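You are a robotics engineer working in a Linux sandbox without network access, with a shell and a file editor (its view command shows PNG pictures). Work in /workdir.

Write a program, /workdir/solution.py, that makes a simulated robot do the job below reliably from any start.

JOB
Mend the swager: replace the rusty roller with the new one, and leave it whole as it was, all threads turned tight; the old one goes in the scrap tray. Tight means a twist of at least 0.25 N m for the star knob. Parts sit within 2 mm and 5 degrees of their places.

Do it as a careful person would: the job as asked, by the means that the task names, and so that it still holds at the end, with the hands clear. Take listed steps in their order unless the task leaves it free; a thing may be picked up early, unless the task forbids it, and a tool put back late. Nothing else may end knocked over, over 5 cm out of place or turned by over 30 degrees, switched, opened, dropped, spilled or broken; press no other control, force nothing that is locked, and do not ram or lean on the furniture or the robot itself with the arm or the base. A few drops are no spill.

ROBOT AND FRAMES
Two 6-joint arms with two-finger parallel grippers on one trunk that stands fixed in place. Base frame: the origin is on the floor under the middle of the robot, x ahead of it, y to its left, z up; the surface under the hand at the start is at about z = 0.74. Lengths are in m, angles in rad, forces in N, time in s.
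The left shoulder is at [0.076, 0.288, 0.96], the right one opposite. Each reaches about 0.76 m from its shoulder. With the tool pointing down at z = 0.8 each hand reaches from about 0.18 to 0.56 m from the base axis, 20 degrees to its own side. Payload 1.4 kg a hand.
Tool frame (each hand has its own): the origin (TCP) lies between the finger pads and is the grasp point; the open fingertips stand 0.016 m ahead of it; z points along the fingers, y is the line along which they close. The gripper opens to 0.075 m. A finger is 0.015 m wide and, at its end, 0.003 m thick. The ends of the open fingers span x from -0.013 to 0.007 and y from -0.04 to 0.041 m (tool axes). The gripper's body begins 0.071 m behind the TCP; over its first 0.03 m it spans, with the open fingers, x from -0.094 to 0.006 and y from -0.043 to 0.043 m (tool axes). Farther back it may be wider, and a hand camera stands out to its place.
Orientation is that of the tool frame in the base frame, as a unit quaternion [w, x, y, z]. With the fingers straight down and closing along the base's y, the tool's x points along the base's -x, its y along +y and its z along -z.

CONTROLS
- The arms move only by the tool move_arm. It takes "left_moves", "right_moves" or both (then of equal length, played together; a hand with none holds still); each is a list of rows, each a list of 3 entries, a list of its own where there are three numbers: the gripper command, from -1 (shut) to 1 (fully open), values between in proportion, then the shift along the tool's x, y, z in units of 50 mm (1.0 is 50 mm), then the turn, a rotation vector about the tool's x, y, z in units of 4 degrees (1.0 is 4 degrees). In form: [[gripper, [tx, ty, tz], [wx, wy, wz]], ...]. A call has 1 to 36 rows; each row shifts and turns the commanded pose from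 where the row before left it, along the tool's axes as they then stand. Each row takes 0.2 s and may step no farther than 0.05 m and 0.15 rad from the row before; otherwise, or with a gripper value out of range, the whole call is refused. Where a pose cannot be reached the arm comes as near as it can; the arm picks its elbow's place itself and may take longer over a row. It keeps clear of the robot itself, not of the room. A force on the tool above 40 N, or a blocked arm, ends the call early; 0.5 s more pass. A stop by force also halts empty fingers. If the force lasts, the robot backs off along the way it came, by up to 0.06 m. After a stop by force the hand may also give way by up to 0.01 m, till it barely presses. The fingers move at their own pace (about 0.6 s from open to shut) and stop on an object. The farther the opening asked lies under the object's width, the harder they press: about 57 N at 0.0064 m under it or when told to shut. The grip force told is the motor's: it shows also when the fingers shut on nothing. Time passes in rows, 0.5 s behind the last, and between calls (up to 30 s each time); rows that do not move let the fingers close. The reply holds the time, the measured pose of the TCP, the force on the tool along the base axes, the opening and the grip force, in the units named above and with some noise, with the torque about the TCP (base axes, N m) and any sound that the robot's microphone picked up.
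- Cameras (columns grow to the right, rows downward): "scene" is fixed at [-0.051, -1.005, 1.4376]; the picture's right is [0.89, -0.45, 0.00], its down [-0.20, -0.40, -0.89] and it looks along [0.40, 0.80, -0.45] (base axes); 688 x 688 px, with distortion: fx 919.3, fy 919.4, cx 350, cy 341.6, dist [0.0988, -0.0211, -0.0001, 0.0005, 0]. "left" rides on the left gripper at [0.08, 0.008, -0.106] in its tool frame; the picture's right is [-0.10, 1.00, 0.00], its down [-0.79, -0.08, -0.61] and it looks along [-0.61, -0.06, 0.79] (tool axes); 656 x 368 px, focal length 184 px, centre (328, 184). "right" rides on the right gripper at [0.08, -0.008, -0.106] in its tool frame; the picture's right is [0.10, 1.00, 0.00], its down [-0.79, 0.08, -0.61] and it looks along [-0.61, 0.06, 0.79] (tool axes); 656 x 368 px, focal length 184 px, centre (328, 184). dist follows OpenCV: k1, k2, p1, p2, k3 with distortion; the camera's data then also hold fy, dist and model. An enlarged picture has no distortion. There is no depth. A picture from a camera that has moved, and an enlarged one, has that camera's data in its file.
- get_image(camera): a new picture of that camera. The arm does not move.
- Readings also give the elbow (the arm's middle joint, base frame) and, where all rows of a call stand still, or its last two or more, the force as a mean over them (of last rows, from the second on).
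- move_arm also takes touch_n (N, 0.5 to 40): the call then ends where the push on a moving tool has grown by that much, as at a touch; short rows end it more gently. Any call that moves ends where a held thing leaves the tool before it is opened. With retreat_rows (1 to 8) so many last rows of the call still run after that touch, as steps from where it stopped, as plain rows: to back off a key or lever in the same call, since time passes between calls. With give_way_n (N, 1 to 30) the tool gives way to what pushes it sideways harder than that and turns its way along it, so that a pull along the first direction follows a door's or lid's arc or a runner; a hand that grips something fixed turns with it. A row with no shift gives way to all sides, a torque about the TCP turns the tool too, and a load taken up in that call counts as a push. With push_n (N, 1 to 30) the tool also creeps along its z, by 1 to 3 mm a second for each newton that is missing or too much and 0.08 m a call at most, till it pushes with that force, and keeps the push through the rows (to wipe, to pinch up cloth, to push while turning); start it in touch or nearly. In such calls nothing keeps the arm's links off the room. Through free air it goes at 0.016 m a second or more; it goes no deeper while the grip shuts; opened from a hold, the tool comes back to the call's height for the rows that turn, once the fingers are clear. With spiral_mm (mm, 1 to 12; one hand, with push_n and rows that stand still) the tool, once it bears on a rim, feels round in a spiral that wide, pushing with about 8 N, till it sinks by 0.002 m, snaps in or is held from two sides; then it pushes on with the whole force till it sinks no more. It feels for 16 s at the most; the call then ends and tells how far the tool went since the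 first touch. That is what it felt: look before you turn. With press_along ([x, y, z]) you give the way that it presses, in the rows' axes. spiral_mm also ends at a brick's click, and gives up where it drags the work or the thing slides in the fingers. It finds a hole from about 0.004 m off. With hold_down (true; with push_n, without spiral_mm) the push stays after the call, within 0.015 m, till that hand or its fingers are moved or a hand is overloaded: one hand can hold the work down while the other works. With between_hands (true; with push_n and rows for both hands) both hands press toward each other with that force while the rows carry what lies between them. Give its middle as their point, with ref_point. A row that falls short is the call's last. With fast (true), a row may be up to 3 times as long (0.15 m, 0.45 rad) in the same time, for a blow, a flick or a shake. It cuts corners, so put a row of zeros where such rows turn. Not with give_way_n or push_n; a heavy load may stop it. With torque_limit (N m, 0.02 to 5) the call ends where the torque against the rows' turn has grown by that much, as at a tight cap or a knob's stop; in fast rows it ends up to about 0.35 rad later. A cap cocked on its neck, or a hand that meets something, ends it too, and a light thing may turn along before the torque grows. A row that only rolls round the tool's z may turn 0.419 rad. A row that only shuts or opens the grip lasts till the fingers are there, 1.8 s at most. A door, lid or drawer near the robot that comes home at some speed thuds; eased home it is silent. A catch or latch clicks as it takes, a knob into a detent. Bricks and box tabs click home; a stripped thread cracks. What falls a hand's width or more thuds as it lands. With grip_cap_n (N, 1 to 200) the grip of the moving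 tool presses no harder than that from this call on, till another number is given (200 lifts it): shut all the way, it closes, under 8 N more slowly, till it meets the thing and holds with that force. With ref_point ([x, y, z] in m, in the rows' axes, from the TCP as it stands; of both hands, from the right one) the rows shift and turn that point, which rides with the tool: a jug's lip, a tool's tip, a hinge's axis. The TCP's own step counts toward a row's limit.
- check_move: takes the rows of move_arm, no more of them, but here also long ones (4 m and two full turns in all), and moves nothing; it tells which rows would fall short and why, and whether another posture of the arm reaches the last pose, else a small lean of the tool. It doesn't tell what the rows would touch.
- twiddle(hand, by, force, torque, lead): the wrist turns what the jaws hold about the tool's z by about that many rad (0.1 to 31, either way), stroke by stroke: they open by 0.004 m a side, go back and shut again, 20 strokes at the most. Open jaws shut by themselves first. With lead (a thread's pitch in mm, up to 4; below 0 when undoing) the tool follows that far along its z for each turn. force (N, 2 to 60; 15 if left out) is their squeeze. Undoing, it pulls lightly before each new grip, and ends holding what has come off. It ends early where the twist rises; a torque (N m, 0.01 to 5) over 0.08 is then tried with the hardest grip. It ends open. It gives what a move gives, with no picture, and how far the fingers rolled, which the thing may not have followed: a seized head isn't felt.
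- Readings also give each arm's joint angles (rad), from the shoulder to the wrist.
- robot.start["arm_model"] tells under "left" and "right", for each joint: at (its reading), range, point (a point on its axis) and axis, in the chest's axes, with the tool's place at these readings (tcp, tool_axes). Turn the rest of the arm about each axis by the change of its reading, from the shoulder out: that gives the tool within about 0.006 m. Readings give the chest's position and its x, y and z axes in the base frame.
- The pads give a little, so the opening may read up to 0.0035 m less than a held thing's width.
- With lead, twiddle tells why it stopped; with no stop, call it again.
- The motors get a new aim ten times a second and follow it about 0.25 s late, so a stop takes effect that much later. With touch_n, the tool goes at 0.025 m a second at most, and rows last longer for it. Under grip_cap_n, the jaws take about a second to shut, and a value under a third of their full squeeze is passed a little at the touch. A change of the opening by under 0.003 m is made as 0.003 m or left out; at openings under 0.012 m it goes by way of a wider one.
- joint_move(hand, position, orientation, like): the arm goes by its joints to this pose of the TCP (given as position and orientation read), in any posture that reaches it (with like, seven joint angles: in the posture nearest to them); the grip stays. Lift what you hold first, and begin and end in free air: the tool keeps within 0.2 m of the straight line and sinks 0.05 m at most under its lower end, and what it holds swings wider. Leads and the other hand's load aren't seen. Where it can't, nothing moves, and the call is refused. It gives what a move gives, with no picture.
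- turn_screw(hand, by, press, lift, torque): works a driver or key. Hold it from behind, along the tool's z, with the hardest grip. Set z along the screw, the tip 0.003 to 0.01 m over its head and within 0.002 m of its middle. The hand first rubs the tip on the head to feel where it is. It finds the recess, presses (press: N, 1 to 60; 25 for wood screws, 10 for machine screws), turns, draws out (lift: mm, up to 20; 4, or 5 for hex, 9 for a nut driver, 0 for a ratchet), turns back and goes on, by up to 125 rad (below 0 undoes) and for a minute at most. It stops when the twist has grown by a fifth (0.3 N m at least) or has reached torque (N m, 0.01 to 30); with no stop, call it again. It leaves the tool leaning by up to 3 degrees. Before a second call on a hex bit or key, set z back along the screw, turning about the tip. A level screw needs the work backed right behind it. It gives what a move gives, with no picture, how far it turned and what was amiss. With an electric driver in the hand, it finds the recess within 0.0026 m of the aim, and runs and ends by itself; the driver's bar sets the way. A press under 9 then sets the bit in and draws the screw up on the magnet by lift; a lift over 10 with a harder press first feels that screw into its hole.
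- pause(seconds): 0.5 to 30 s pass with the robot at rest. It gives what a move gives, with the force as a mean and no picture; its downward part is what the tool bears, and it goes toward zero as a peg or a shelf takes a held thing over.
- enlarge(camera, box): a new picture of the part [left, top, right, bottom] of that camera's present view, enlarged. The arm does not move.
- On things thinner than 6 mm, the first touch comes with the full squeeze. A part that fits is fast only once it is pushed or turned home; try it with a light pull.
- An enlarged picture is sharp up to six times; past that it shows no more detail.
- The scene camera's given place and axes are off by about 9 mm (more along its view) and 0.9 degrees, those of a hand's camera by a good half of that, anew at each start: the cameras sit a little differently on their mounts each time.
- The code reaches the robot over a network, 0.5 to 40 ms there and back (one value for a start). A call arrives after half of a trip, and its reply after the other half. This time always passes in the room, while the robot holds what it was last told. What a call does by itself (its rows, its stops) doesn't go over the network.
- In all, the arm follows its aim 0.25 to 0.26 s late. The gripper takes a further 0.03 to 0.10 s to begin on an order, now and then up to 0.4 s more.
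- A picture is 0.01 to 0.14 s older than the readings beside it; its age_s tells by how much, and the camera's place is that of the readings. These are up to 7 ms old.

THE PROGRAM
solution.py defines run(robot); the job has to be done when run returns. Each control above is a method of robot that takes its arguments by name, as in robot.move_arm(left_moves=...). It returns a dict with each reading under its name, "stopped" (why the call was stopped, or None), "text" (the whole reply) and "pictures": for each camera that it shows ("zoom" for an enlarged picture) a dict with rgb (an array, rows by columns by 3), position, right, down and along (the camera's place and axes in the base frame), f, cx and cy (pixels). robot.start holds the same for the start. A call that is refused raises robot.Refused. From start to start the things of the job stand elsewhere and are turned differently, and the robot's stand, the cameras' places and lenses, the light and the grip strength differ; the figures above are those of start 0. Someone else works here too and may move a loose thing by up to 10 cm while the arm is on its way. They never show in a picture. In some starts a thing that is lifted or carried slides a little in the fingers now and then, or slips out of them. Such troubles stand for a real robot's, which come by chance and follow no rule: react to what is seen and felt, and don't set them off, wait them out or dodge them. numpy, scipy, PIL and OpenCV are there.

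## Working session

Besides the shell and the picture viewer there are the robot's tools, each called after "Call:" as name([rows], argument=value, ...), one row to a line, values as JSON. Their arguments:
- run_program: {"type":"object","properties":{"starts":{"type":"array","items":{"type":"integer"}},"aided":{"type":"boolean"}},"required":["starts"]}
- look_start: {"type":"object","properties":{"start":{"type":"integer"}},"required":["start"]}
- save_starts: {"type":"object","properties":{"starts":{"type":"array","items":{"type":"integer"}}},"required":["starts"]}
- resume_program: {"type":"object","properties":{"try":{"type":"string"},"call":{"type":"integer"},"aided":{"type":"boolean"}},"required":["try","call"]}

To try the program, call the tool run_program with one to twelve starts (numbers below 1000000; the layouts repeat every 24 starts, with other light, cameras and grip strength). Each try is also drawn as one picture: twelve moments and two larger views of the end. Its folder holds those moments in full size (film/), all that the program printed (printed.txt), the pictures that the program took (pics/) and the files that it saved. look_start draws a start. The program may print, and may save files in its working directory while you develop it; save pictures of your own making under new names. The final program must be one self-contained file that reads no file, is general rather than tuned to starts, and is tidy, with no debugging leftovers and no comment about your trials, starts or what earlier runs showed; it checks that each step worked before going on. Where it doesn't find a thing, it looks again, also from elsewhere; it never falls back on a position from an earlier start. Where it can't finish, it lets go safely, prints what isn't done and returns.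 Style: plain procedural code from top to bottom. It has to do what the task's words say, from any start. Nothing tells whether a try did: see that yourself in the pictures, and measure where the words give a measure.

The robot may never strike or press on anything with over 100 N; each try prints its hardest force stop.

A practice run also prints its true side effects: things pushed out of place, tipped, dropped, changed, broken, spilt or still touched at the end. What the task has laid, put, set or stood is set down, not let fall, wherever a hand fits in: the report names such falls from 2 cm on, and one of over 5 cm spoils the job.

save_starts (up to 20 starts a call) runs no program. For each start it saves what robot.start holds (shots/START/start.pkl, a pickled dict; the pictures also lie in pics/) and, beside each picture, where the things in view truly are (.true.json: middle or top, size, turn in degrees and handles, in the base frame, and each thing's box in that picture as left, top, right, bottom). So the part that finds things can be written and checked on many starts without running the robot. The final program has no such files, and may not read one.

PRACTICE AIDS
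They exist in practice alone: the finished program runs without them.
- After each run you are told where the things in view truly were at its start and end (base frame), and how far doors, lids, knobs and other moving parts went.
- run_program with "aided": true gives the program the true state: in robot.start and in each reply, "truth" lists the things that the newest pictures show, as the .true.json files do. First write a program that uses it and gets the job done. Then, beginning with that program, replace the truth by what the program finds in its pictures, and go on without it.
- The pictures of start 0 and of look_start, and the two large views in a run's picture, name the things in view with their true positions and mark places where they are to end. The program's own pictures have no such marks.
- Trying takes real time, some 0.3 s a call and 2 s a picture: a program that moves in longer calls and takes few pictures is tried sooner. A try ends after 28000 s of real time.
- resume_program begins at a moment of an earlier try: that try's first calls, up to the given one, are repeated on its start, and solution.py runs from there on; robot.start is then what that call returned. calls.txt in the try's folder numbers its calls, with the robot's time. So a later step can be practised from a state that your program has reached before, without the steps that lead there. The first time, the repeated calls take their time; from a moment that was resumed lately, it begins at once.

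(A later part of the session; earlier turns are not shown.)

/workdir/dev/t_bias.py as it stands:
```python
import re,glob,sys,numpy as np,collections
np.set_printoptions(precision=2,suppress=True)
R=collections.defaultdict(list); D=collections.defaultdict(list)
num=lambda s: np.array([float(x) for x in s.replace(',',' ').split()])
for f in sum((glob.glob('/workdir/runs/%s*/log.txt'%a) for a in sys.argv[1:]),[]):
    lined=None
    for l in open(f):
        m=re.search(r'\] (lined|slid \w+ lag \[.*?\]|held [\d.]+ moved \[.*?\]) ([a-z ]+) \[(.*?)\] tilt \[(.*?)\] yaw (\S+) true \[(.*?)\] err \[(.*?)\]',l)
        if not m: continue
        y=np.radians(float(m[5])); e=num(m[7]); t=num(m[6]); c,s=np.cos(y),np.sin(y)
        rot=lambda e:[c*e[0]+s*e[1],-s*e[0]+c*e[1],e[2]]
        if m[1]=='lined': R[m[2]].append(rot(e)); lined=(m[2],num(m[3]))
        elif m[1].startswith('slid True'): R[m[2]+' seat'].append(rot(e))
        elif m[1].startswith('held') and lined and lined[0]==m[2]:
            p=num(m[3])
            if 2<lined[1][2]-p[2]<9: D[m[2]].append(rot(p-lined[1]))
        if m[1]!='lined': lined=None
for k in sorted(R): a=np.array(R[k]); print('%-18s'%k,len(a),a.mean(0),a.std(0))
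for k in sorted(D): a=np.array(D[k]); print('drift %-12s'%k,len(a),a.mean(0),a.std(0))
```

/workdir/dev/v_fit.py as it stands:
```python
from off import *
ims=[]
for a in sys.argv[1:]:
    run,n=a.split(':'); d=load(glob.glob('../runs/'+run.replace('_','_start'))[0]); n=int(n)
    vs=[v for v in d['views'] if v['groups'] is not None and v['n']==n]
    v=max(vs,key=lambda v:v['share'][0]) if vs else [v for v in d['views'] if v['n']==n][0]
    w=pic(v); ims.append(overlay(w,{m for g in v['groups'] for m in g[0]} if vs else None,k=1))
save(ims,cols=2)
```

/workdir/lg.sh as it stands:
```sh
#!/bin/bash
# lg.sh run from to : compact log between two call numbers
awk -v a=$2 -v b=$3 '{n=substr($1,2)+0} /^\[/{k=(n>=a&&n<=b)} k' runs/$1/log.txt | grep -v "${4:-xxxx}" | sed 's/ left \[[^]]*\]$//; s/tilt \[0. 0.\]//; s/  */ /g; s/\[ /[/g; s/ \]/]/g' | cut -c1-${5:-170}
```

Call:
run_program(starts=[49,50,51,52,54,55,56,58,59,60,61,63], aided=true)

```text
start 49: the program ran to its end; ended at 819 s after 514 calls; force stops 0; side effects: none; picture: runs/029_start49/film.png
truly, at the start (base frame, m): new roller middle [0.413, 0.264, 0.752], turned -156.0 degrees; black roller middle [0.43, -0.028, 0.792], turned -90.0 degrees; beading disc middle [0.43, 0.05, 0.801], turned -90.0 degrees; ring spacer middle [0.43, 0.05, 0.83], turned -90.0 degrees; bronze collar middle [0.43, 0.128, 0.82], turned -90.0 degrees; bronze collar middle [0.43, -0.028, 0.82], turned -90.0 degrees; bridge bar middle [0.43, 0.05, 0.843], turned -90.0 degrees; star knob middle [0.43, 0.05, 0.862], turned -90.0 degrees; rusty roller middle [0.43, 0.128, 0.792], turned -90.0 degrees; scrap tray top [0.327, -0.234, 0.744], turned -62.0 degrees; scrap tray middle [0.327, -0.234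, 0.752], turned -62.0 degrees; leaflet middle [0.689, -0.078, 0.873], turned -82.0 degrees
truly, at the end (base frame, m): new roller middle [0.43, 0.128, 0.792], turned 173.0 degrees; black roller middle [0.43, -0.028, 0.792], turned -90.0 degrees; beading disc middle [0.43, 0.05, 0.801], turned -150.0 degrees; ring spacer middle [0.43, 0.05, 0.83], turned -91.0 degrees; bronze collar middle [0.43, 0.128, 0.82], turned -90.0 degrees; bronze collar middle [0.43, -0.028, 0.82], turned -90.0 degrees; bridge bar middle [0.43, 0.049, 0.843], turned -90.0 degrees; star knob middle [0.43, 0.05, 0.862], turned -98.0 degrees; rusty roller middle [0.325, -0.236, 0.756], turned -122.0 degrees; scrap tray top [0.327, -0.234, 0.744], turned -62.0 degrees; scrap tray middle [0.327, -0.234, 0.752], turned -62.0 degrees
514 The swager is mended.

start 50: the program ran to its end; ended at 808 s after 534 calls; force stops 0; side effects: none; picture: runs/029_start50/film.png
truly, at the start (base frame, m): new roller middle [0.596, 0.275, 0.752], turned 59.0 degrees; black roller middle [0.48, 0.022, 0.792], turned -90.0 degrees; beading disc middle [0.48, 0.1, 0.801], turned -90.0 degrees; ring spacer middle [0.48, 0.1, 0.83], turned -90.0 degrees; bronze collar middle [0.48, 0.178, 0.82], turned -90.0 degrees; bronze collar middle [0.48, 0.022, 0.82], turned -90.0 degrees; bridge bar middle [0.48, 0.1, 0.843], turned -90.0 degrees; star knob middle [0.48, 0.1, 0.862], turned -90.0 degrees; rusty roller middle [0.48, 0.178, 0.792], turned -90.0 degrees; scrap tray top [0.489, -0.194, 0.744], turned -127.0 degrees; scrap tray middle [0.489, -0.194, 0.752], turned -127.0 degrees
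truly, at the end (base frame, m): new roller middle [0.48, 0.178, 0.792], turned 43.0 degrees; black roller middle [0.48, 0.022, 0.792], turned -90.0 degrees; beading disc middle [0.48, 0.1, 0.801], turned -90.0 degrees; ring spacer middle [0.48, 0.1, 0.83], turned -90.0 degrees; bronze collar middle [0.48, 0.178, 0.82], turned -87.0 degrees; bronze collar middle [0.48, 0.022, 0.82], turned -90.0 degrees; bridge bar middle [0.48, 0.099, 0.843], turned -90.0 degrees; star knob middle [0.48, 0.1, 0.862], turned -96.0 degrees; rusty roller middle [0.488, -0.2, 0.756], turned -128.0 degrees; scrap tray top [0.489, -0.194, 0.744], turned -127.0 degrees; scrap tray middle [0.489, -0.194, 0.752], turned -127.0 degrees
534 The swager is mended.

start 51: the program ran to its end; ended at 843 s after 558 calls; force stops 0; side effects: none; picture: runs/029_start51/film.png
truly, at the start (base frame, m): new roller middle [0.553, 0.166, 0.752], turned 125.0 degrees; black roller middle [0.43, -0.078, 0.792], turned -90.0 degrees; beading disc middle [0.43, 0.0, 0.801], turned -90.0 degrees; ring spacer middle [0.43, 0.0, 0.83], turned -90.0 degrees; bronze collar middle [0.43, 0.078, 0.82], turned -90.0 degrees; bronze collar middle [0.43, -0.078, 0.82], turned -90.0 degrees; bridge bar middle [0.43, 0.0, 0.843], turned -90.0 degrees; star knob middle [0.43, 0.0, 0.862], turned -90.0 degrees; rusty roller middle [0.43, 0.078, 0.792], turned -90.0 degrees; scrap tray top [0.466, -0.301, 0.744], turned -68.0 degrees; scrap tray middle [0.466, -0.301, 0.752], turned -68.0 degrees
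truly, at the end (base frame, m): new roller middle [0.43, 0.078, 0.792], turned 113.0 degrees; black roller middle [0.43, -0.078, 0.792], turned -90.0 degrees; beading disc middle [0.43, 0.0, 0.801], turned -90.0 degrees; ring spacer middle [0.43, 0.0, 0.83], turned -90.0 degrees; bronze collar middle [0.43, 0.078, 0.82], turned -90.0 degrees; bronze collar middle [0.43, -0.078, 0.82], turned -90.0 degrees; bridge bar middle [0.43, -0.001, 0.843], turned -90.0 degrees; star knob middle [0.43, 0.0, 0.862], turned -96.0 degrees; rusty roller middle [0.473, -0.301, 0.756], turned -112.0 degrees; scrap tray top [0.466, -0.301, 0.744], turned -68.0 degrees; scrap tray middle [0.466, -0.301, 0.752], turned -68.0 degrees
558 The swager is mended.

start 52: the program ran to its end; ended at 856 s after 559 calls; force stops 0; side effects: none; picture: runs/029_start52/film.png
truly, at the start (base frame, m): new roller middle [0.355, 0.197, 0.752], turned 14.0 degrees; black roller middle [0.43, -0.128, 0.792], turned -90.0 degrees; beading disc middle [0.43, -0.05, 0.801], turned -90.0 degrees; ring spacer middle [0.43, -0.05, 0.83], turned -90.0 degrees; bronze collar middle [0.43, 0.028, 0.82], turned -90.0 degrees; bronze collar middle [0.43, -0.128, 0.82], turned -90.0 degrees; bridge bar middle [0.43, -0.05, 0.843], turned -90.0 degrees; star knob middle [0.43, -0.05, 0.862], turned -90.0 degrees; rusty roller middle [0.43, 0.028, 0.792], turned -90.0 degrees; scrap tray top [0.576, -0.317, 0.744], turned -89.0 degrees
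truly, at the end (base frame, m): new roller middle [0.43, 0.028, 0.792], turned -1.0 degrees; black roller middle [0.43, -0.128, 0.792], turned -90.0 degrees; beading disc middle [0.43, -0.05, 0.801], turned -76.0 degrees; ring spacer middle [0.43, -0.05, 0.83], turned -106.0 degrees; bronze collar middle [0.43, 0.028, 0.82], turned -89.0 degrees; bronze collar middle [0.43, -0.128, 0.82], turned -90.0 degrees; bridge bar middle [0.43, -0.05, 0.843], turned -90.0 degrees; star knob middle [0.43, -0.05, 0.862], turned -97.0 degrees; rusty roller middle [0.579, -0.319, 0.756], turned -150.0 degrees; scrap tray top [0.576, -0.317, 0.744], turned -89.0 degrees; scrap tray middle [0.576, -0.317, 0.752], turned -89.0 degrees
559 The rusty roller is not to be made out in the last look.
559 The swager is mended.

start 54: the program ran to its end; ended at 829 s after 555 calls; force stops 0; side effects: none; picture: runs/029_start54/film.png
truly, at the start (base frame, m): new roller middle [0.318, 0.051, 0.752], turned -21.0 degrees; black roller middle [0.48, -0.078, 0.792], turned -90.0 degrees; beading disc middle [0.48, 0.0, 0.801], turned -90.0 degrees; ring spacer middle [0.48, 0.0, 0.83], turned -90.0 degrees; bronze collar middle [0.48, 0.078, 0.82], turned -90.0 degrees; bronze collar middle [0.48, -0.078, 0.82], turned -90.0 degrees; bridge bar middle [0.48, 0.0, 0.843], turned -90.0 degrees; star knob middle [0.48, 0.0, 0.862], turned -90.0 degrees; rusty roller middle [0.48, 0.078, 0.792], turned -90.0 degrees; scrap tray top [0.475, -0.271, 0.744], turned -112.0 degrees; scrap tray middle [0.475, -0.271, 0.752], turned -112.0 degrees
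truly, at the end (base frame, m): new roller middle [0.48, 0.078, 0.792], turned 9.0 degrees; black roller middle [0.48, -0.078, 0.792], turned -90.0 degrees; beading disc middle [0.48, 0.0, 0.801], turned -90.0 degrees; ring spacer middle [0.48, 0.0, 0.83], turned -90.0 degrees; bronze collar middle [0.48, 0.078, 0.82], turned -90.0 degrees; bronze collar middle [0.48, -0.078, 0.82], turned -90.0 degrees; bridge bar middle [0.48, 0.0, 0.843], turned -90.0 degrees; star knob middle [0.48, 0.0, 0.862], turned 20.0 degrees; rusty roller middle [0.481, -0.267, 0.756], turned -96.0 degrees; scrap tray top [0.475, -0.271, 0.744], turned -112.0 degrees; scrap tray middle [0.475, -0.271, 0.752], turned -112.0 degrees
555 The swager is mended.

start 55: the program ran to its end; ended at 867 s after 560 calls; force stops 0; side effects: none; picture: runs/029_start55/film.png
truly, at the start (base frame, m): new roller middle [0.307, 0.227, 0.752], turned -42.0 degrees; black roller middle [0.48, 0.022, 0.792], turned -90.0 degrees; beading disc middle [0.48, 0.1, 0.801], turned -90.0 degrees; ring spacer middle [0.48, 0.1, 0.83], turned -90.0 degrees; bronze collar middle [0.48, 0.178, 0.82], turned -90.0 degrees; bronze collar middle [0.48, 0.022, 0.82], turned -90.0 degrees; bridge bar middle [0.48, 0.1, 0.843], turned -90.0 degrees; star knob middle [0.48, 0.1, 0.862], turned -90.0 degrees; rusty roller middle [0.48, 0.178, 0.792], turned -90.0 degrees; scrap tray top [0.417, -0.174, 0.744], turned -98.0 degrees; scrap tray middle [0.417, -0.174, 0.752], turned -98.0 degrees
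truly, at the end (base frame, m): new roller middle [0.48, 0.178, 0.792], turned 4.0 degrees; black roller middle [0.48, 0.022, 0.792], turned -90.0 degrees; beading disc middle [0.48, 0.1, 0.801], turned -90.0 degrees; ring spacer middle [0.48, 0.1, 0.83], turned -90.0 degrees; bronze collar middle [0.48, 0.178, 0.82], turned -90.0 degrees; bronze collar middle [0.48, 0.022, 0.82], turned -90.0 degrees; bridge bar middle [0.48, 0.101, 0.843], turned -90.0 degrees; star knob middle [0.48, 0.1, 0.862], turned -97.0 degrees; rusty roller middle [0.418, -0.178, 0.756], turned -129.0 degrees; scrap tray top [0.417, -0.174, 0.744], turned -98.0 degrees; scrap tray middle [0.417, -0.174, 0.752], turned -98.0 degrees
560 The swager is mended.

start 56: the program ran to its end; ended at 895 s after 587 calls; force stops 0; side effects: none; picture: runs/029_start56/film.png
truly, at the start (base frame, m): new roller middle [0.541, -0.062, 0.752], turned 46.0 degrees; black roller middle [0.43, -0.178, 0.792], turned -90.0 degrees; beading disc middle [0.43, -0.1, 0.801], turned -90.0 degrees; ring spacer middle [0.43, -0.1, 0.83], turned -90.0 degrees; bronze collar middle [0.43, -0.022, 0.82], turned -90.0 degrees; bronze collar middle [0.43, -0.178, 0.82], turned -90.0 degrees; bridge bar middle [0.43, -0.1, 0.843], turned -90.0 degrees; star knob middle [0.43, -0.1, 0.862], turned -90.0 degrees; rusty roller middle [0.43, -0.022, 0.792], turned -90.0 degrees; scrap tray top [0.419, -0.374, 0.744], turned -124.0 degrees; scrap tray middle [0.419, -0.374, 0.752], turned -124.0 degrees
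truly, at the end (base frame, m): new roller middle [0.43, -0.022, 0.792], turned 54.0 degrees; black roller middle [0.43, -0.178, 0.792], turned -90.0 degrees; beading disc middle [0.43, -0.1, 0.801], turned -90.0 degrees; ring spacer middle [0.43, -0.1, 0.83], turned 0.0 degrees; bronze collar middle [0.43, -0.022, 0.82], turned -90.0 degrees; bronze collar middle [0.43, -0.178, 0.82], turned -90.0 degrees; bridge bar middle [0.431, -0.101, 0.843], turned -90.0 degrees; star knob middle [0.43, -0.1, 0.862], turned 24.0 degrees; rusty roller middle [0.423, -0.375, 0.756], turned -139.0 degrees; scrap tray top [0.419, -0.374, 0.744], turned -124.0 degrees; scrap tray middle [0.419, -0.374, 0.752], turned -124.0 degrees; purple tea tin middle [0.29, 0.75, 0.773], turned -90.0 degrees; orange tea tin middle [0.375, 0.75, 0.773], turned -90.0 degrees
587 The swager is mended.

start 58: the program ran to its end; ended at 874 s after 584 calls; force stops 0; side effects: none; picture: runs/029_start58/film.png
truly, at the start (base frame, m): new roller middle [0.33, 0.251, 0.752], turned 144.0 degrees; black roller middle [0.43, -0.078, 0.792], turned -90.0 degrees; beading disc middle [0.43, 0.0, 0.801], turned -90.0 degrees; ring spacer middle [0.43, 0.0, 0.83], turned -90.0 degrees; bronze collar middle [0.43, 0.078, 0.82], turned -90.0 degrees; bronze collar middle [0.43, -0.078, 0.82], turned -90.0 degrees; bridge bar middle [0.43, 0.0, 0.843], turned -90.0 degrees; star knob middle [0.43, 0.0, 0.862], turned -90.0 degrees; rusty roller middle [0.43, 0.078, 0.792], turned -90.0 degrees; scrap tray top [0.384, -0.303, 0.744], turned -108.0 degrees; scrap tray middle [0.384, -0.303, 0.752], turned -108.0 degrees; leaflet middle [0.67, -0.006, 0.873], turned -101.0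 degrees
truly, at the end (base frame, m): new roller middle [0.43, 0.078, 0.792], turned 157.0 degrees; black roller middle [0.43, -0.078, 0.792], turned -90.0 degrees; beading disc middle [0.43, 0.0, 0.801], turned -90.0 degrees; ring spacer middle [0.43, 0.0, 0.83], turned -90.0 degrees; bronze collar middle [0.43, 0.078, 0.82], turned -91.0 degrees; bronze collar middle [0.43, -0.078, 0.82], turned -90.0 degrees; bridge bar middle [0.431, -0.001, 0.843], turned -90.0 degrees; star knob middle [0.43, 0.0, 0.862], turned 25.0 degrees; rusty roller middle [0.39, -0.302, 0.756], turned -107.0 degrees; scrap tray top [0.384, -0.303, 0.744], turned -108.0 degrees; scrap tray middle [0.384, -0.303, 0.752], turned -108.0 degrees
418 The knob slipped out of the fingers.
584 The swager is mended.

start 59: the program ran to its end; ended at 825 s after 531 calls; force stops 0; side effects: none; picture: runs/029_start59/film.png
truly, at the start (base frame, m): new roller middle [0.552, -0.046, 0.752], turned 59.0 degrees; black roller middle [0.43, -0.078, 0.792], turned -90.0 degrees; beading disc middle [0.43, 0.0, 0.801], turned -90.0 degrees; ring spacer middle [0.43, 0.0, 0.83], turned -90.0 degrees; bronze collar middle [0.43, 0.078, 0.82], turned -90.0 degrees; bronze collar middle [0.43, -0.078, 0.82], turned -90.0 degrees; bridge bar middle [0.43, 0.0, 0.843], turned -90.0 degrees; star knob middle [0.43, 0.0, 0.862], turned -90.0 degrees; rusty roller middle [0.43, 0.078, 0.792], turned -90.0 degrees; scrap tray top [0.468, -0.307, 0.744], turned -108.0 degrees; scrap tray middle [0.468, -0.307, 0.752], turned -108.0 degrees
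truly, at the end (base frame, m): new roller middle [0.43, 0.078, 0.792], turned 84.0 degrees; black roller middle [0.43, -0.078, 0.792], turned -90.0 degrees; beading disc middle [0.43, 0.0, 0.801], turned -90.0 degrees; ring spacer middle [0.43, 0.0, 0.83], turned -90.0 degrees; bronze collar middle [0.43, 0.078, 0.82], turned -91.0 degrees; bronze collar middle [0.43, -0.078, 0.82], turned -90.0 degrees; bridge bar middle [0.43, -0.001, 0.843], turned -90.0 degrees; star knob middle [0.43, 0.0, 0.862], turned -99.0 degrees; rusty roller middle [0.475, -0.309, 0.756], turned -107.0 degrees; scrap tray top [0.468, -0.307, 0.744], turned -108.0 degrees; scrap tray middle [0.468, -0.307, 0.752], turned -108.0 degrees
531 The swager is mended.

start 60: the program ran to its end; ended at 825 s after 575 calls; force stops 0; side effects: none; picture: runs/029_start60/film.png
truly, at the start (base frame, m): new roller middle [0.595, 0.082, 0.752], turned 153.0 degrees; black roller middle [0.48, 0.022, 0.792], turned -90.0 degrees; beading disc middle [0.48, 0.1, 0.801], turned -90.0 degrees; ring spacer middle [0.48, 0.1, 0.83], turned -90.0 degrees; bronze collar middle [0.48, 0.178, 0.82], turned -90.0 degrees; bronze collar middle [0.48, 0.022, 0.82], turned -90.0 degrees; bridge bar middle [0.48, 0.1, 0.843], turned -90.0 degrees; star knob middle [0.48, 0.1, 0.862], turned -90.0 degrees; rusty roller middle [0.48, 0.178, 0.792], turned -90.0 degrees; scrap tray top [0.404, -0.16, 0.744], turned -81.0 degrees; scrap tray middle [0.404, -0.16, 0.752], turned -81.0 degrees
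truly, at the end (base frame, m): new roller middle [0.48, 0.178, 0.792], turned -158.0 degrees; black roller middle [0.48, 0.022, 0.792], turned -90.0 degrees; beading disc middle [0.48, 0.1, 0.801], turned -92.0 degrees; ring spacer middle [0.48, 0.1, 0.83], turned -91.0 degrees; bronze collar middle [0.48, 0.178, 0.82], turned -90.0 degrees; bronze collar middle [0.48, 0.022, 0.82], turned -90.0 degrees; bridge bar middle [0.48, 0.099, 0.843], turned -90.0 degrees; star knob middle [0.48, 0.1, 0.862], turned -96.0 degrees; rusty roller middle [0.406, -0.165, 0.756], turned -127.0 degrees; scrap tray top [0.404, -0.16, 0.744], turned -81.0 degrees; scrap tray middle [0.404, -0.16, 0.752], turned -81.0 degrees
575 The swager is mended.

start 61: the program ran to its end; ended at 851 s after 547 calls; force stops 0; side effects: none; picture: runs/029_start61/film.png
truly, at the start (base frame, m): new roller middle [0.358, 0.288, 0.752], turned 37.0 degrees; black roller middle [0.43, -0.128, 0.792], turned -90.0 degrees; beading disc middle [0.43, -0.05, 0.801], turned -90.0 degrees; ring spacer middle [0.43, -0.05, 0.83], turned -90.0 degrees; bronze collar middle [0.43, 0.028, 0.82], turned -90.0 degrees; bronze collar middle [0.43, -0.128, 0.82], turned -90.0 degrees; bridge bar middle [0.43, -0.05, 0.843], turned -90.0 degrees; star knob middle [0.43, -0.05, 0.862], turned -90.0 degrees; rusty roller middle [0.43, 0.028, 0.792], turned -90.0 degrees; scrap tray top [0.313, -0.242, 0.744], turned -121.0 degrees; scrap tray middle [0.313, -0.242, 0.752], turned -121.0 degrees
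truly, at the end (base frame, m): new roller middle [0.43, 0.028, 0.792], turned 12.0 degrees; black roller middle [0.43, -0.128, 0.792], turned -90.0 degrees; beading disc middle [0.43, -0.05, 0.801], turned -89.0 degrees; ring spacer middle [0.43, -0.05, 0.83], turned -90.0 degrees; bronze collar middle [0.43, 0.028, 0.82], turned -107.0 degrees; bronze collar middle [0.43, -0.128, 0.82], turned -90.0 degrees; bridge bar middle [0.43, -0.051, 0.843], turned -90.0 degrees; star knob middle [0.43, -0.05, 0.862], turned -97.0 degrees; rusty roller middle [0.312, -0.244, 0.756], turned -135.0 degrees; scrap tray top [0.313, -0.242, 0.744], turned -121.0 degrees; scrap tray middle [0.313, -0.242, 0.752], turned -121.0 degrees
547 The swager is mended.

start 63: the program ran to its end; ended at 837 s after 543 calls; force stops 0; side effects: none; picture: runs/029_start63/film.png
truly, at the start (base frame, m): new roller middle [0.508, 0.257, 0.752], turned -100.0 degrees; black roller middle [0.48, -0.028, 0.792], turned -90.0 degrees; beading disc middle [0.48, 0.05, 0.801], turned -90.0 degrees; ring spacer middle [0.48, 0.05, 0.83], turned -90.0 degrees; bronze collar middle [0.48, 0.128, 0.82], turned -90.0 degrees; bronze collar middle [0.48, -0.028, 0.82], turned -90.0 degrees; bridge bar middle [0.48, 0.05, 0.843], turned -90.0 degrees; star knob middle [0.48, 0.05, 0.862], turned -90.0 degrees; rusty roller middle [0.48, 0.128, 0.792], turned -90.0 degrees; scrap tray top [0.352, -0.142, 0.744], turned -60.0 degrees; scrap tray middle [0.352, -0.142, 0.752], turned -60.0 degrees; leaflet middle [0.748, -0.077, 0.873], turned -77.0 degrees
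truly, at the end (base frame, m): new roller middle [0.48, 0.128, 0.792], turned -120.0 degrees; black roller middle [0.48, -0.028, 0.792], turned -90.0 degrees; beading disc middle [0.48, 0.05, 0.801], turned -90.0 degrees; ring spacer middle [0.48, 0.05, 0.83], turned -90.0 degrees; bronze collar middle [0.48, 0.128, 0.82], turned -104.0 degrees; bronze collar middle [0.48, -0.028, 0.82], turned -90.0 degrees; bridge bar middle [0.48, 0.05, 0.843], turned -90.0 degrees; star knob middle [0.48, 0.05, 0.862], turned 143.0 degrees; rusty roller middle [0.352, -0.144, 0.756], turned -137.0 degrees; scrap tray top [0.352, -0.142, 0.744], turned -60.0 degrees; scrap tray middle [0.352, -0.142, 0.752], turned -60.0 degrees
543 The swager is mended.
```

```bash
cd /workdir && python sm.py 029 | cut -c1-200; cd dev; python t_bias.py 029; cd ..; ./lg.sh 029_start52 553 560 '' 150; cd dev; python v_fit.py 029_52:556 029_52:557 029_52:558 029_52:559
```

```text
029_start49 17 steps ['bar:1'] uns 0 rev 0 min s/h/l 0.65 0.60 1.00 T [0.42, 0.45, 0.52, 0.55, 0.61] Tmin -0.07 [] []
029_start50 17 steps ['spacer:1'] uns 0 rev 1 min s/h/l 0.76 0.48 1.00 T [0.27, 0.31, 0.45, 0.5, 0.6] Tmin -0.07 [] []
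029_start51 17 steps ['spacer:1'] uns 0 rev 0 min s/h/l 0.68 0.72 1.00 T [0.37, 0.41, 0.47, 0.44, 0.6] Tmin -0.09 [] []
029_start52 17 steps ['new:1', 'spacer:1'] uns 0 rev 0 min s/h/l 0.86 0.76 1.00 T [0.3, 0.4, 0.44, 0.47, 0.6] Tmin -0.09 ['The rusty roller is not to be made out in the last'] []
029_start54 17 steps ['spacer:1'] uns 0 rev 0 min s/h/l 0.79 0.58 1.00 T [0.39, 0.46, 0.5, 0.52, 0.57] Tmin -0.07 [] []
029_start55 17 steps ['bar:2', 'knob:2'] uns 0 rev 0 min s/h/l 0.64 0.68 1.00 T [0.26, 0.39, 0.47, 0.56, 0.61] Tmin -0.06 [] []
029_start56 17 steps ['disc:2', 'spacer:1'] uns 0 rev 0 min s/h/l 0.83 0.63 1.00 T [0.26, 0.31, 0.43, 0.53, 0.58] Tmin -0.07 [] []
029_start58 21 steps ['disc:3', 'spacer:1'] uns 0 rev 1 min s/h/l 0.59 0.73 1.00 T [0.26, 0.36, 0.38, 0.45, 0.72] Tmin -0.07 ['The knob slipped out of the fingers.'] []
029_start59 17 steps ['spacer:1', 'knob:1'] uns 0 rev 1 min s/h/l 0.71 0.80 1.00 T [0.29, 0.36, 0.4, 0.54, 0.6] Tmin -0.1 [] []
029_start60 17 steps [] uns 0 rev 0 min s/h/l 0.80 0.78 1.00 T [0.27, 0.34, 0.46, 0.48, 0.59] Tmin -0.07 [] []
029_start61 17 steps ['disc:1', 'spacer:1', 'knob:1'] uns 0 rev 0 min s/h/l 0.82 0.76 1.00 T [0.34, 0.4, 0.43, 0.54, 0.56] Tmin -0.08 [] []
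029_start63 17 steps ['spacer:2'] uns 0 rev 0 min s/h/l 0.84 0.67 1.00 T [0.37, 0.42, 0.47, 0.51, 0.58] Tmin -0.06 [] []
bar                12 [-0.42 -0.83  0.33] [0.31 0.37 0.28]
bar seat           12 [-0.37 -0.47 -0.23] [0.45 0.41 0.13]
collar             12 [-0.31  0.14 -0.02] [0.41 0.33 0.39]
collar seat        12 [ 0.24 -0.03 -0.52] [0.15 0.23 0.19]
disc               24 [-0.42  0.26  0.43] [0.35 0.53 0.38]
disc seat          12 [ 0.15  0.16 -0.18] [0.19 0.14 0.23]
knob               12 [0.49 0.27 0.2 ] [0.47 0.52 0.47]
knob seat          12 [ 0.71 -0.03 -0.12] [0.25 0.28 0.2 ]
new roller         12 [-0.48  0.17  0.22] [0.34 0.43 0.23]
new roller seat    12 [-0.12  0.25  0.38] [0.19 0.15 0.23]
spacer             24 [ 0.01  0.13 -0.02] [0.4  0.37 0.39]
spacer seat        12 [0.21 0.11 0.05] [0.27 0.16 0.23]
[553 850s] sight left 0.91/389 innov [0.7 -0.5 0.2 0.1 -0.1 -0.2] rest [0. -0.4 0.]
[554 850s] look_at 0.70 0.74 knob [0.4 -1.8 121.5] yaw -67 true [0, 0, 122, -97, 0] err [0.4 -1.8 -0.5]
[554 850s] == check_tray 
[555 855s] went left sag [-0.6 -0.5 0.7]
[557 855s] look_at 0.79 0.80 tray [128.6 -275.8 5.5] yaw 91 true [146, -267, 12, -89, 0] err [-17.4 -8.8 -6.5]
[558 855s] look_at 0.00 0.00 rusty roller [141.8 -281.5 11.8] yaw 0 true [149, -269, 16, -150, 0] err [-7.2 -12.5 -4.2]
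[559 855s] look_at 0.00 0.00 rusty roller [124.5 -276.2 12.] yaw 7 true [149, -269, 16, -150, 0] err [-24.5 -7.2 -4.]
[559 855s] PRINT The rusty roller is not to be made out in the last look.
[559 855s] PRINT The swager is mended.
[559 855s] real time 813 cpu 21
```

View /tmp/a.png

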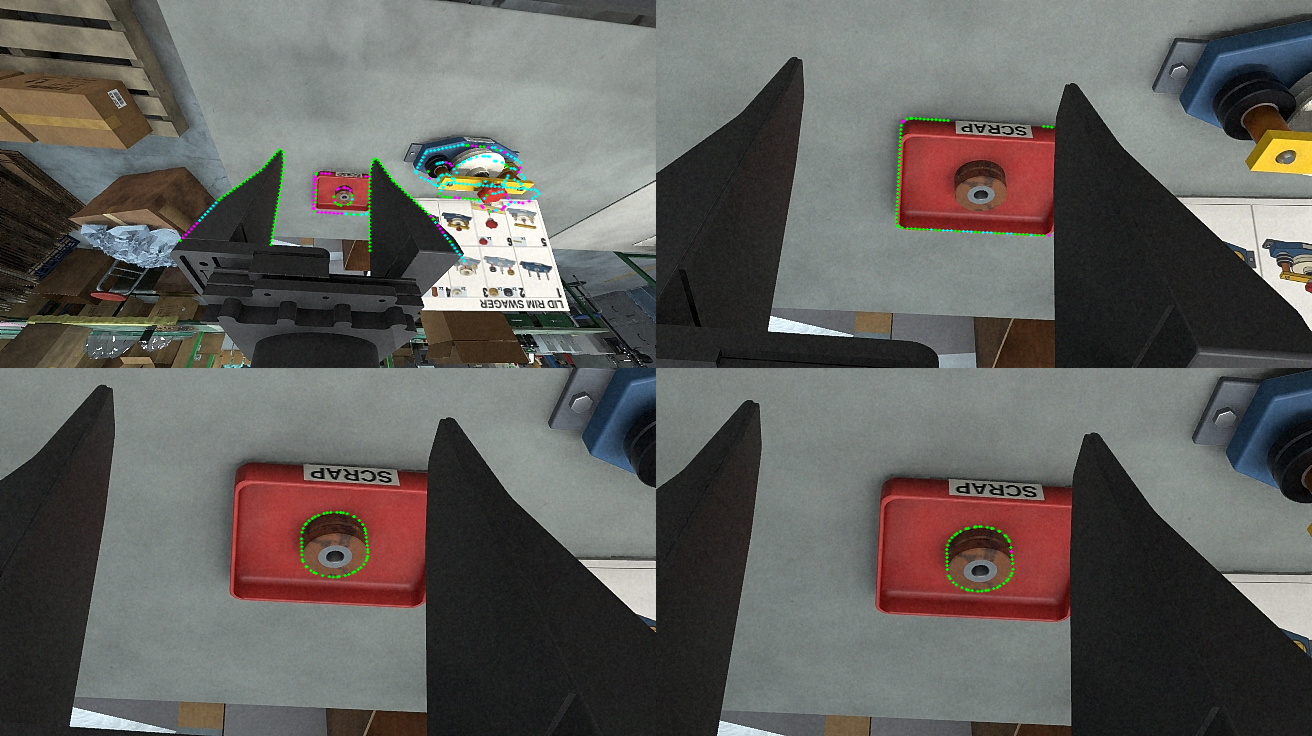

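```bash
cd /workdir && wc -l src/*.py && cat mk.sh && cat src/10_head.py src/20_shapes.py
```

```text
   92 src/10_head.py
  162 src/20_shapes.py
  228 src/30_arm.py
  234 src/35_plan.py
  232 src/40_vision.py
  299 src/50_survey.py
  292 src/60_parts.py
  120 src/90_run.py
 1659 total
#!/bin/bash
# mk.sh [experiment.py|-] [run_dir call|end]: development build
cd /workdir; E=$1; [ "$E" = "-" ] && E=""
cat src/*.py $E dev/debug.py > solution.py
if [ -n "$2" ]; then python - $2 $3 <<'EOF2'
import sys,pickle,zlib,base64
d=pickle.load(open('runs/'+sys.argv[1]+'/dbg.pkl','rb'))
st=d['state'] if sys.argv[2]=='end' else d['marks'][int(sys.argv[2])][1]
open('solution.py','a').write('RESUME=%r\n'%base64.b64encode(zlib.compress(st)).decode())
EOF2
fi
python -c "import solution"
"""Mend the swager: strip it down to the rusty roller, swap the roller, build it up again.

The hand cameras measure everything by fitting the outlines of known shapes to their pictures.
All places are kept in the swager's frame: origin on the bench under the middle post, x away
from the robot, y to the left, z up. Poses are 4 x 4 matrices; lengths are in metres, except
in the descriptions of shapes, which are in millimetres.
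"""
import cv2
import numpy as np
from numpy.linalg import inv as inverse, norm
from scipy.spatial import ConvexHull

BENCH_HEIGHT = 0.74
POST_SPACING = 0.078
JOINTS = [0, 1, 3, 4, 5, 6]
FULL_OPENING = 0.075
FINGERTIP = np.array([-0.001, 0.0, 0.016])

arms = {}        # side: all that is known of that arm
things = {}      # name: pose, of each thing that is neither held nor lost
lost = {}        # name: the pose where it was last thought to be
seats = {}       # name: the pose in which the part belongs on the swager
mounted = set()  # the parts that are on their posts
done = set()     # the closing steps that are done


class Trouble(Exception):
    """A step that did not work."""


class Astray(Trouble):
    """A thing, named by the first argument, is not where it was thought to be."""


# ---------------------------------------------------------------- poses

def turn(vector):
    return cv2.Rodrigues(np.array(vector, float))[0]


def pose(place=(0, 0, 0), axes=np.eye(3)):
    result = np.eye(4)
    result[:3, :3], result[:3, 3] = axes, place
    return result


def twist(six):
    return pose(six[:3], turn(six[3:]))


def yawed(place, yaw):
    return pose(place, turn([0, 0, yaw]))


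def apply(a, points):
    return np.asarray(points) @ a[:3, :3].T + a[:3, 3]


def gap(a, b):
    """The shift and the rotation vector that lead from pose a to pose b."""
    return np.r_[b[:3, 3] - a[:3, 3], cv2.Rodrigues(b[:3, :3] @ a[:3, :3].T)[0].ravel()]


def moved(a, six):
    return pose(a[:3, 3] + six[:3], turn(six[3:]) @ a[:3, :3])


def raised(a, height):
    return pose(a[:3, 3] + [0, 0, height], a[:3, :3])


def at_height(a, height):
    return raised(a, height - a[2, 3])


def apart(a, b):
    return norm(a[:2, 3] - b[:2, 3])


def heading(vector):
    return np.arctan2(vector[1], vector[0])


def wrapped(angle, period=2 * np.pi):
    return (angle + period / 2) % period - period / 2


def squared_up(axes):
    u, _, v = np.linalg.svd(axes)
    return u @ v


# ---------------------------------------------------------------- shapes

# Ranges of log(red / green), log(green / blue) and brightness, all relative to the bare bench.
COLOURS = {
    "bench": [(-0.07, 0.06), (-0.08, 0.06), (0.27, 1.5)],
    "steel": [(-0.15, 0.15), (-0.2, 0.2), (0.5, 9.0)],
    "white": [(-0.04, 0.14), (-0.04, 0.18), (0.55, 9.0)],
    "bright white": [(0.02, 0.12), (0.02, 0.14), (1.3, 9.0)],
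    "dark": [(-0.3, 0.25), (-0.3, 0.3), (-1.0, 0.72)],
    "black": [(-0.3, 0.25), (-0.3, 0.3), (0.0, 0.45)],
    "blue": [(-0.9, -0.1), (-0.8, -0.14), (0.24, 9.0)],
    "yellow": [(-0.05, 0.45), (0.4, 4.0), (0.25, 9.0)],
    "brass": [(-0.05, 0.45), (0.2, 4.0), (0.25, 9.0)],
    "orange": [(0.4, 1.1), (0.35, 4.0), (0.2, 9.0)],
    "bronze": [(0.3, 1.1), (0.22, 4.0), (0.2, 9.0)],
    "rust": [(0.18, 0.95), (0.05, 0.4), (0.18, 9.0)],
    "red": [(0.18, 3.0), (-0.25, 0.25), (0.2, 9.0)],
    "deep red": [(0.6, 3.0), (-0.25, 0.3), (0.2, 9.0)],
}
HUES = list(COLOURS)
RANGES = np.array(list(COLOURS.values()), np.float32)


def solid(corners, colour):
    """The convex hull of some corners, with what is needed to draw its outline."""
    corners = np.array(corners, float) / 1000
    hull = ConvexHull(corners)
    face, k = np.divmod(np.arange(hull.simplices.size), 3)
    other = hull.neighbors[face, k]
    bend = (hull.equations[face, :3] * hull.equations[other, :3]).sum(1)
    keep = (face < other) & (bend < 0.99999)
    face, k, other = face[keep], k[keep], other[keep]
    middle = corners.mean(0)
    return {"corners": corners, "colour": HUES.index(colour), "middle": middle,
            "radius": norm(corners - middle, axis=1).max(),
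            "edges": np.c_[hull.simplices[face, (k + 1) % 3], hull.simplices[face, (k + 2) % 3]],
            "sides": hull.equations[np.c_[face, other]],
            "planes": np.unique(hull.equations.round(7), axis=0)}


def lathe(profile, y=0):
    angles = np.arange(48) * np.pi / 24
    return [(r * np.cos(a), y + r * np.sin(a), z) for r, z in profile for a in angles]


def drum(radius, low, high, bevel=0.0, y=0):
    return lathe([(radius - bevel, low), (radius, low + bevel),
                  (radius, high - bevel), (radius - bevel, high)], y)


def mirrored(corners):
    return [(i * x, j * y, z) for x, y, z in corners for i in (1, -1) for j in (1, -1)]


def box(xs, ys, zs):
    return [(x, y, z) for x in xs for y in ys for z in zs]


def roller_shape(colour):
    return [solid(drum(25.95, 0, 24, 1.0), colour), solid(drum(13.5, -0.05, 24.05), "steel")]


def knob_shape():
    pair = np.array(mirrored([(0.8, 24.15, 0), (2.5, 23.7, 0), (4.4, 22.4, 0), (9.65, 16.7, 0)]))
    layers = ((12.6, 0.927), (14.4, 1), (25.5, 1), (28.5, 0.875))
    lobes = np.vstack([pair * scale + [0, 0, z] for z, scale in layers])
    return [solid(lobes @ turn([0, 0, np.pi / 2 + k * np.pi / 3]).T, "red") for k in range(3)] + [
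        solid(drum(11.8, 0, 12.6), "steel")]


def finger_shape(sign):
    tip = box((3.5, -6.6), (0, 1.8), [16]) + box([6.3], (0, 1.8), [12.8])
    knee = box([6.3], (0, 6.3), [-13.4]) + box([-18], (0, 5), [4])
    root = [(6.3, 2.5, -42), (6.6, 17.8, -42), (-58.5, 2.5, -42), (-58.5, 12, -42)]
    heel = box((6.5, -85), (3, 22), [-70])
    return [solid(np.array(corners) * [1, sign, 1], "black")
            for corners in (tip + knee, knee + root, root + heel)]


def base_shape():
    plate = mirrored([(55.7, 40.3, 9.5), (29.7, 111.8, 9.5), (55.7, 40.3, 28.6), (29.7, 111.8, 28.6),
                      (54.5, 40.1, 8.3), (28.8, 110.6, 8.3), (54.5, 40.1, 29.8), (28.8, 110.6, 29.8)])
    shape = [solid(plate, "blue"), solid(box((-56.8, -50), (-32, 32), (12, 27.3)), "white"),
             solid(mirrored([(29, 137, 0), (29, 137, 6)]), "steel"),
             solid(drum(10, 30, 97), "steel"), solid(drum(4.9, 90, 122), "steel")]
    return shape + [solid(lathe([(6, 30), (6, 107), (3.8, 112)], y), "steel") for y in (78, -78)]


def tray_shape():
    rim = np.array(mirrored([(x - inset, y - inset, z) for x, y in ((85, 62), (82.7, 67.7), (77, 70))
                             for z, inset in ((0, 3), (3, 0), (25, 0))]))
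    walls = [rim[sign * rim[:, axis] > edge] for axis, edge in ((0, 79), (1, 64)) for sign in (1, -1)]
    floor = box((-80, 80), (-65, 65), (0, 4))
    labels = [solid(box((-42, 42), (69 * sign, 70.6 * sign), (-0.3, 21)), "steel") for sign in (1, -1)]
    return [solid(corners, "red") for corners in [floor] + walls] + labels


SHAPES = {
    "base": base_shape(),
    "black roller": roller_shape("black"),
    "rusty roller": roller_shape("rust"),
    "new roller": roller_shape("brass"),
    "disc": [solid(drum(50.4, 0.5, 25.5), "white"), solid(drum(55.9, 25.4, 28.6), "white"),
             solid(drum(20, 28, 43), "white")],
    "spacer": [solid(drum(15.9, 0, 14, 0.4), "dark")],
    "collar": [solid(drum(11.85, 0, 33, 0.4), "bronze")],
    "far collar": [solid(drum(11.85, 0, 33, 0.4), "bronze")],
    "bar": [solid(mirrored([(95.95, 15.9, 0.2), (95.95, 15.9, 9.9)]), "yellow")],
    "knob": knob_shape(),
    "tray": tray_shape(),
    "finger+": finger_shape(1),
    "finger-": finger_shape(-1),
    "palm": [solid(box((10, -94), (-55, 55), (-68, -100)), "steel")],
}
GRIPPER = ("finger+", "finger-", "palm")


def part(grip, width, top, edge, weight, period=0.0):
    return {"grip": np.array(grip) / 1000, "width": width / 1000, "top": top / 1000, "edge": edge / 1000,
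            "weight": weight, "period": period}


# For each part: where the fingertips go and how wide it is there; the height of its post and of
# the edge where the fit gets close; its weight in N; the turn that maps it onto itself, if not round.
PARTS = {
    "knob": part((0, 0, 12), 41, 123, 123, 0.8, np.pi / 3),
    "bar": part((-14, 0, 3), 31.8, 123, 123, 2.2, np.pi),
    "collar": part((0, 0, 14), 23.7, 112, 112, 1.0),
    "spacer": part((0, 0, 5), 31.6, 123, 97, 0.5),
    "disc": part((0, 0, 32.5), 40, 123, 97, 3.0),
    "rusty roller": part((0, 0, 7), 52, 112, 112, 4.0),
    "new roller": part((0, 0, 7), 52, 112, 112, 4.0),
}
STACK = ["disc", "spacer", "collar", "bar", "knob"]
PITCH = 0.0015
THREAD_START = 0.117
TIGHTENING_TORQUE = 0.52


def add_fallen(form, name, lean, middle, width, period):
    """Enters a way in which a part can lie as a thing of its own, to be gripped over its origin."""
    axes = turn([0, np.radians(lean), 0]) @ turn([0, 0, np.pi / 2])
    lowest = min((piece["corners"] @ axes[2]).min() for piece in SHAPES[name])
    attitude = pose([-axes[0, 2] * middle / 1000, 0, -lowest], axes)
    SHAPES[form] = [solid(1000 * apply(attitude, piece["corners"]), HUES[piece["colour"]])
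                    for piece in SHAPES[name]]
    height = max(axes[2, 2] * middle - 1000 * lowest - 5, 5)
    PARTS[form] = part((0, 0, height), width, 0, 0, PARTS[name]["weight"], period)
    FALLEN[form] = {"part": name, "attitude": attitude}


FALLEN = {}
add_fallen("lying collar", "collar", 90, 16.5, 23.7, np.pi)
add_fallen("lying spacer", "spacer", 90, 7, 31.6, np.pi)
add_fallen("leaning knob", "knob", 58, 20, 48.2, np.pi)
add_fallen("lying knob", "knob", 90, 20, 48.2, np.pi)
add_fallen("upturned knob", "knob", 180, 20, 48.2, np.pi / 3)


def part_of(name):
    return FALLEN[name]["part"] if name in FALLEN else name
```

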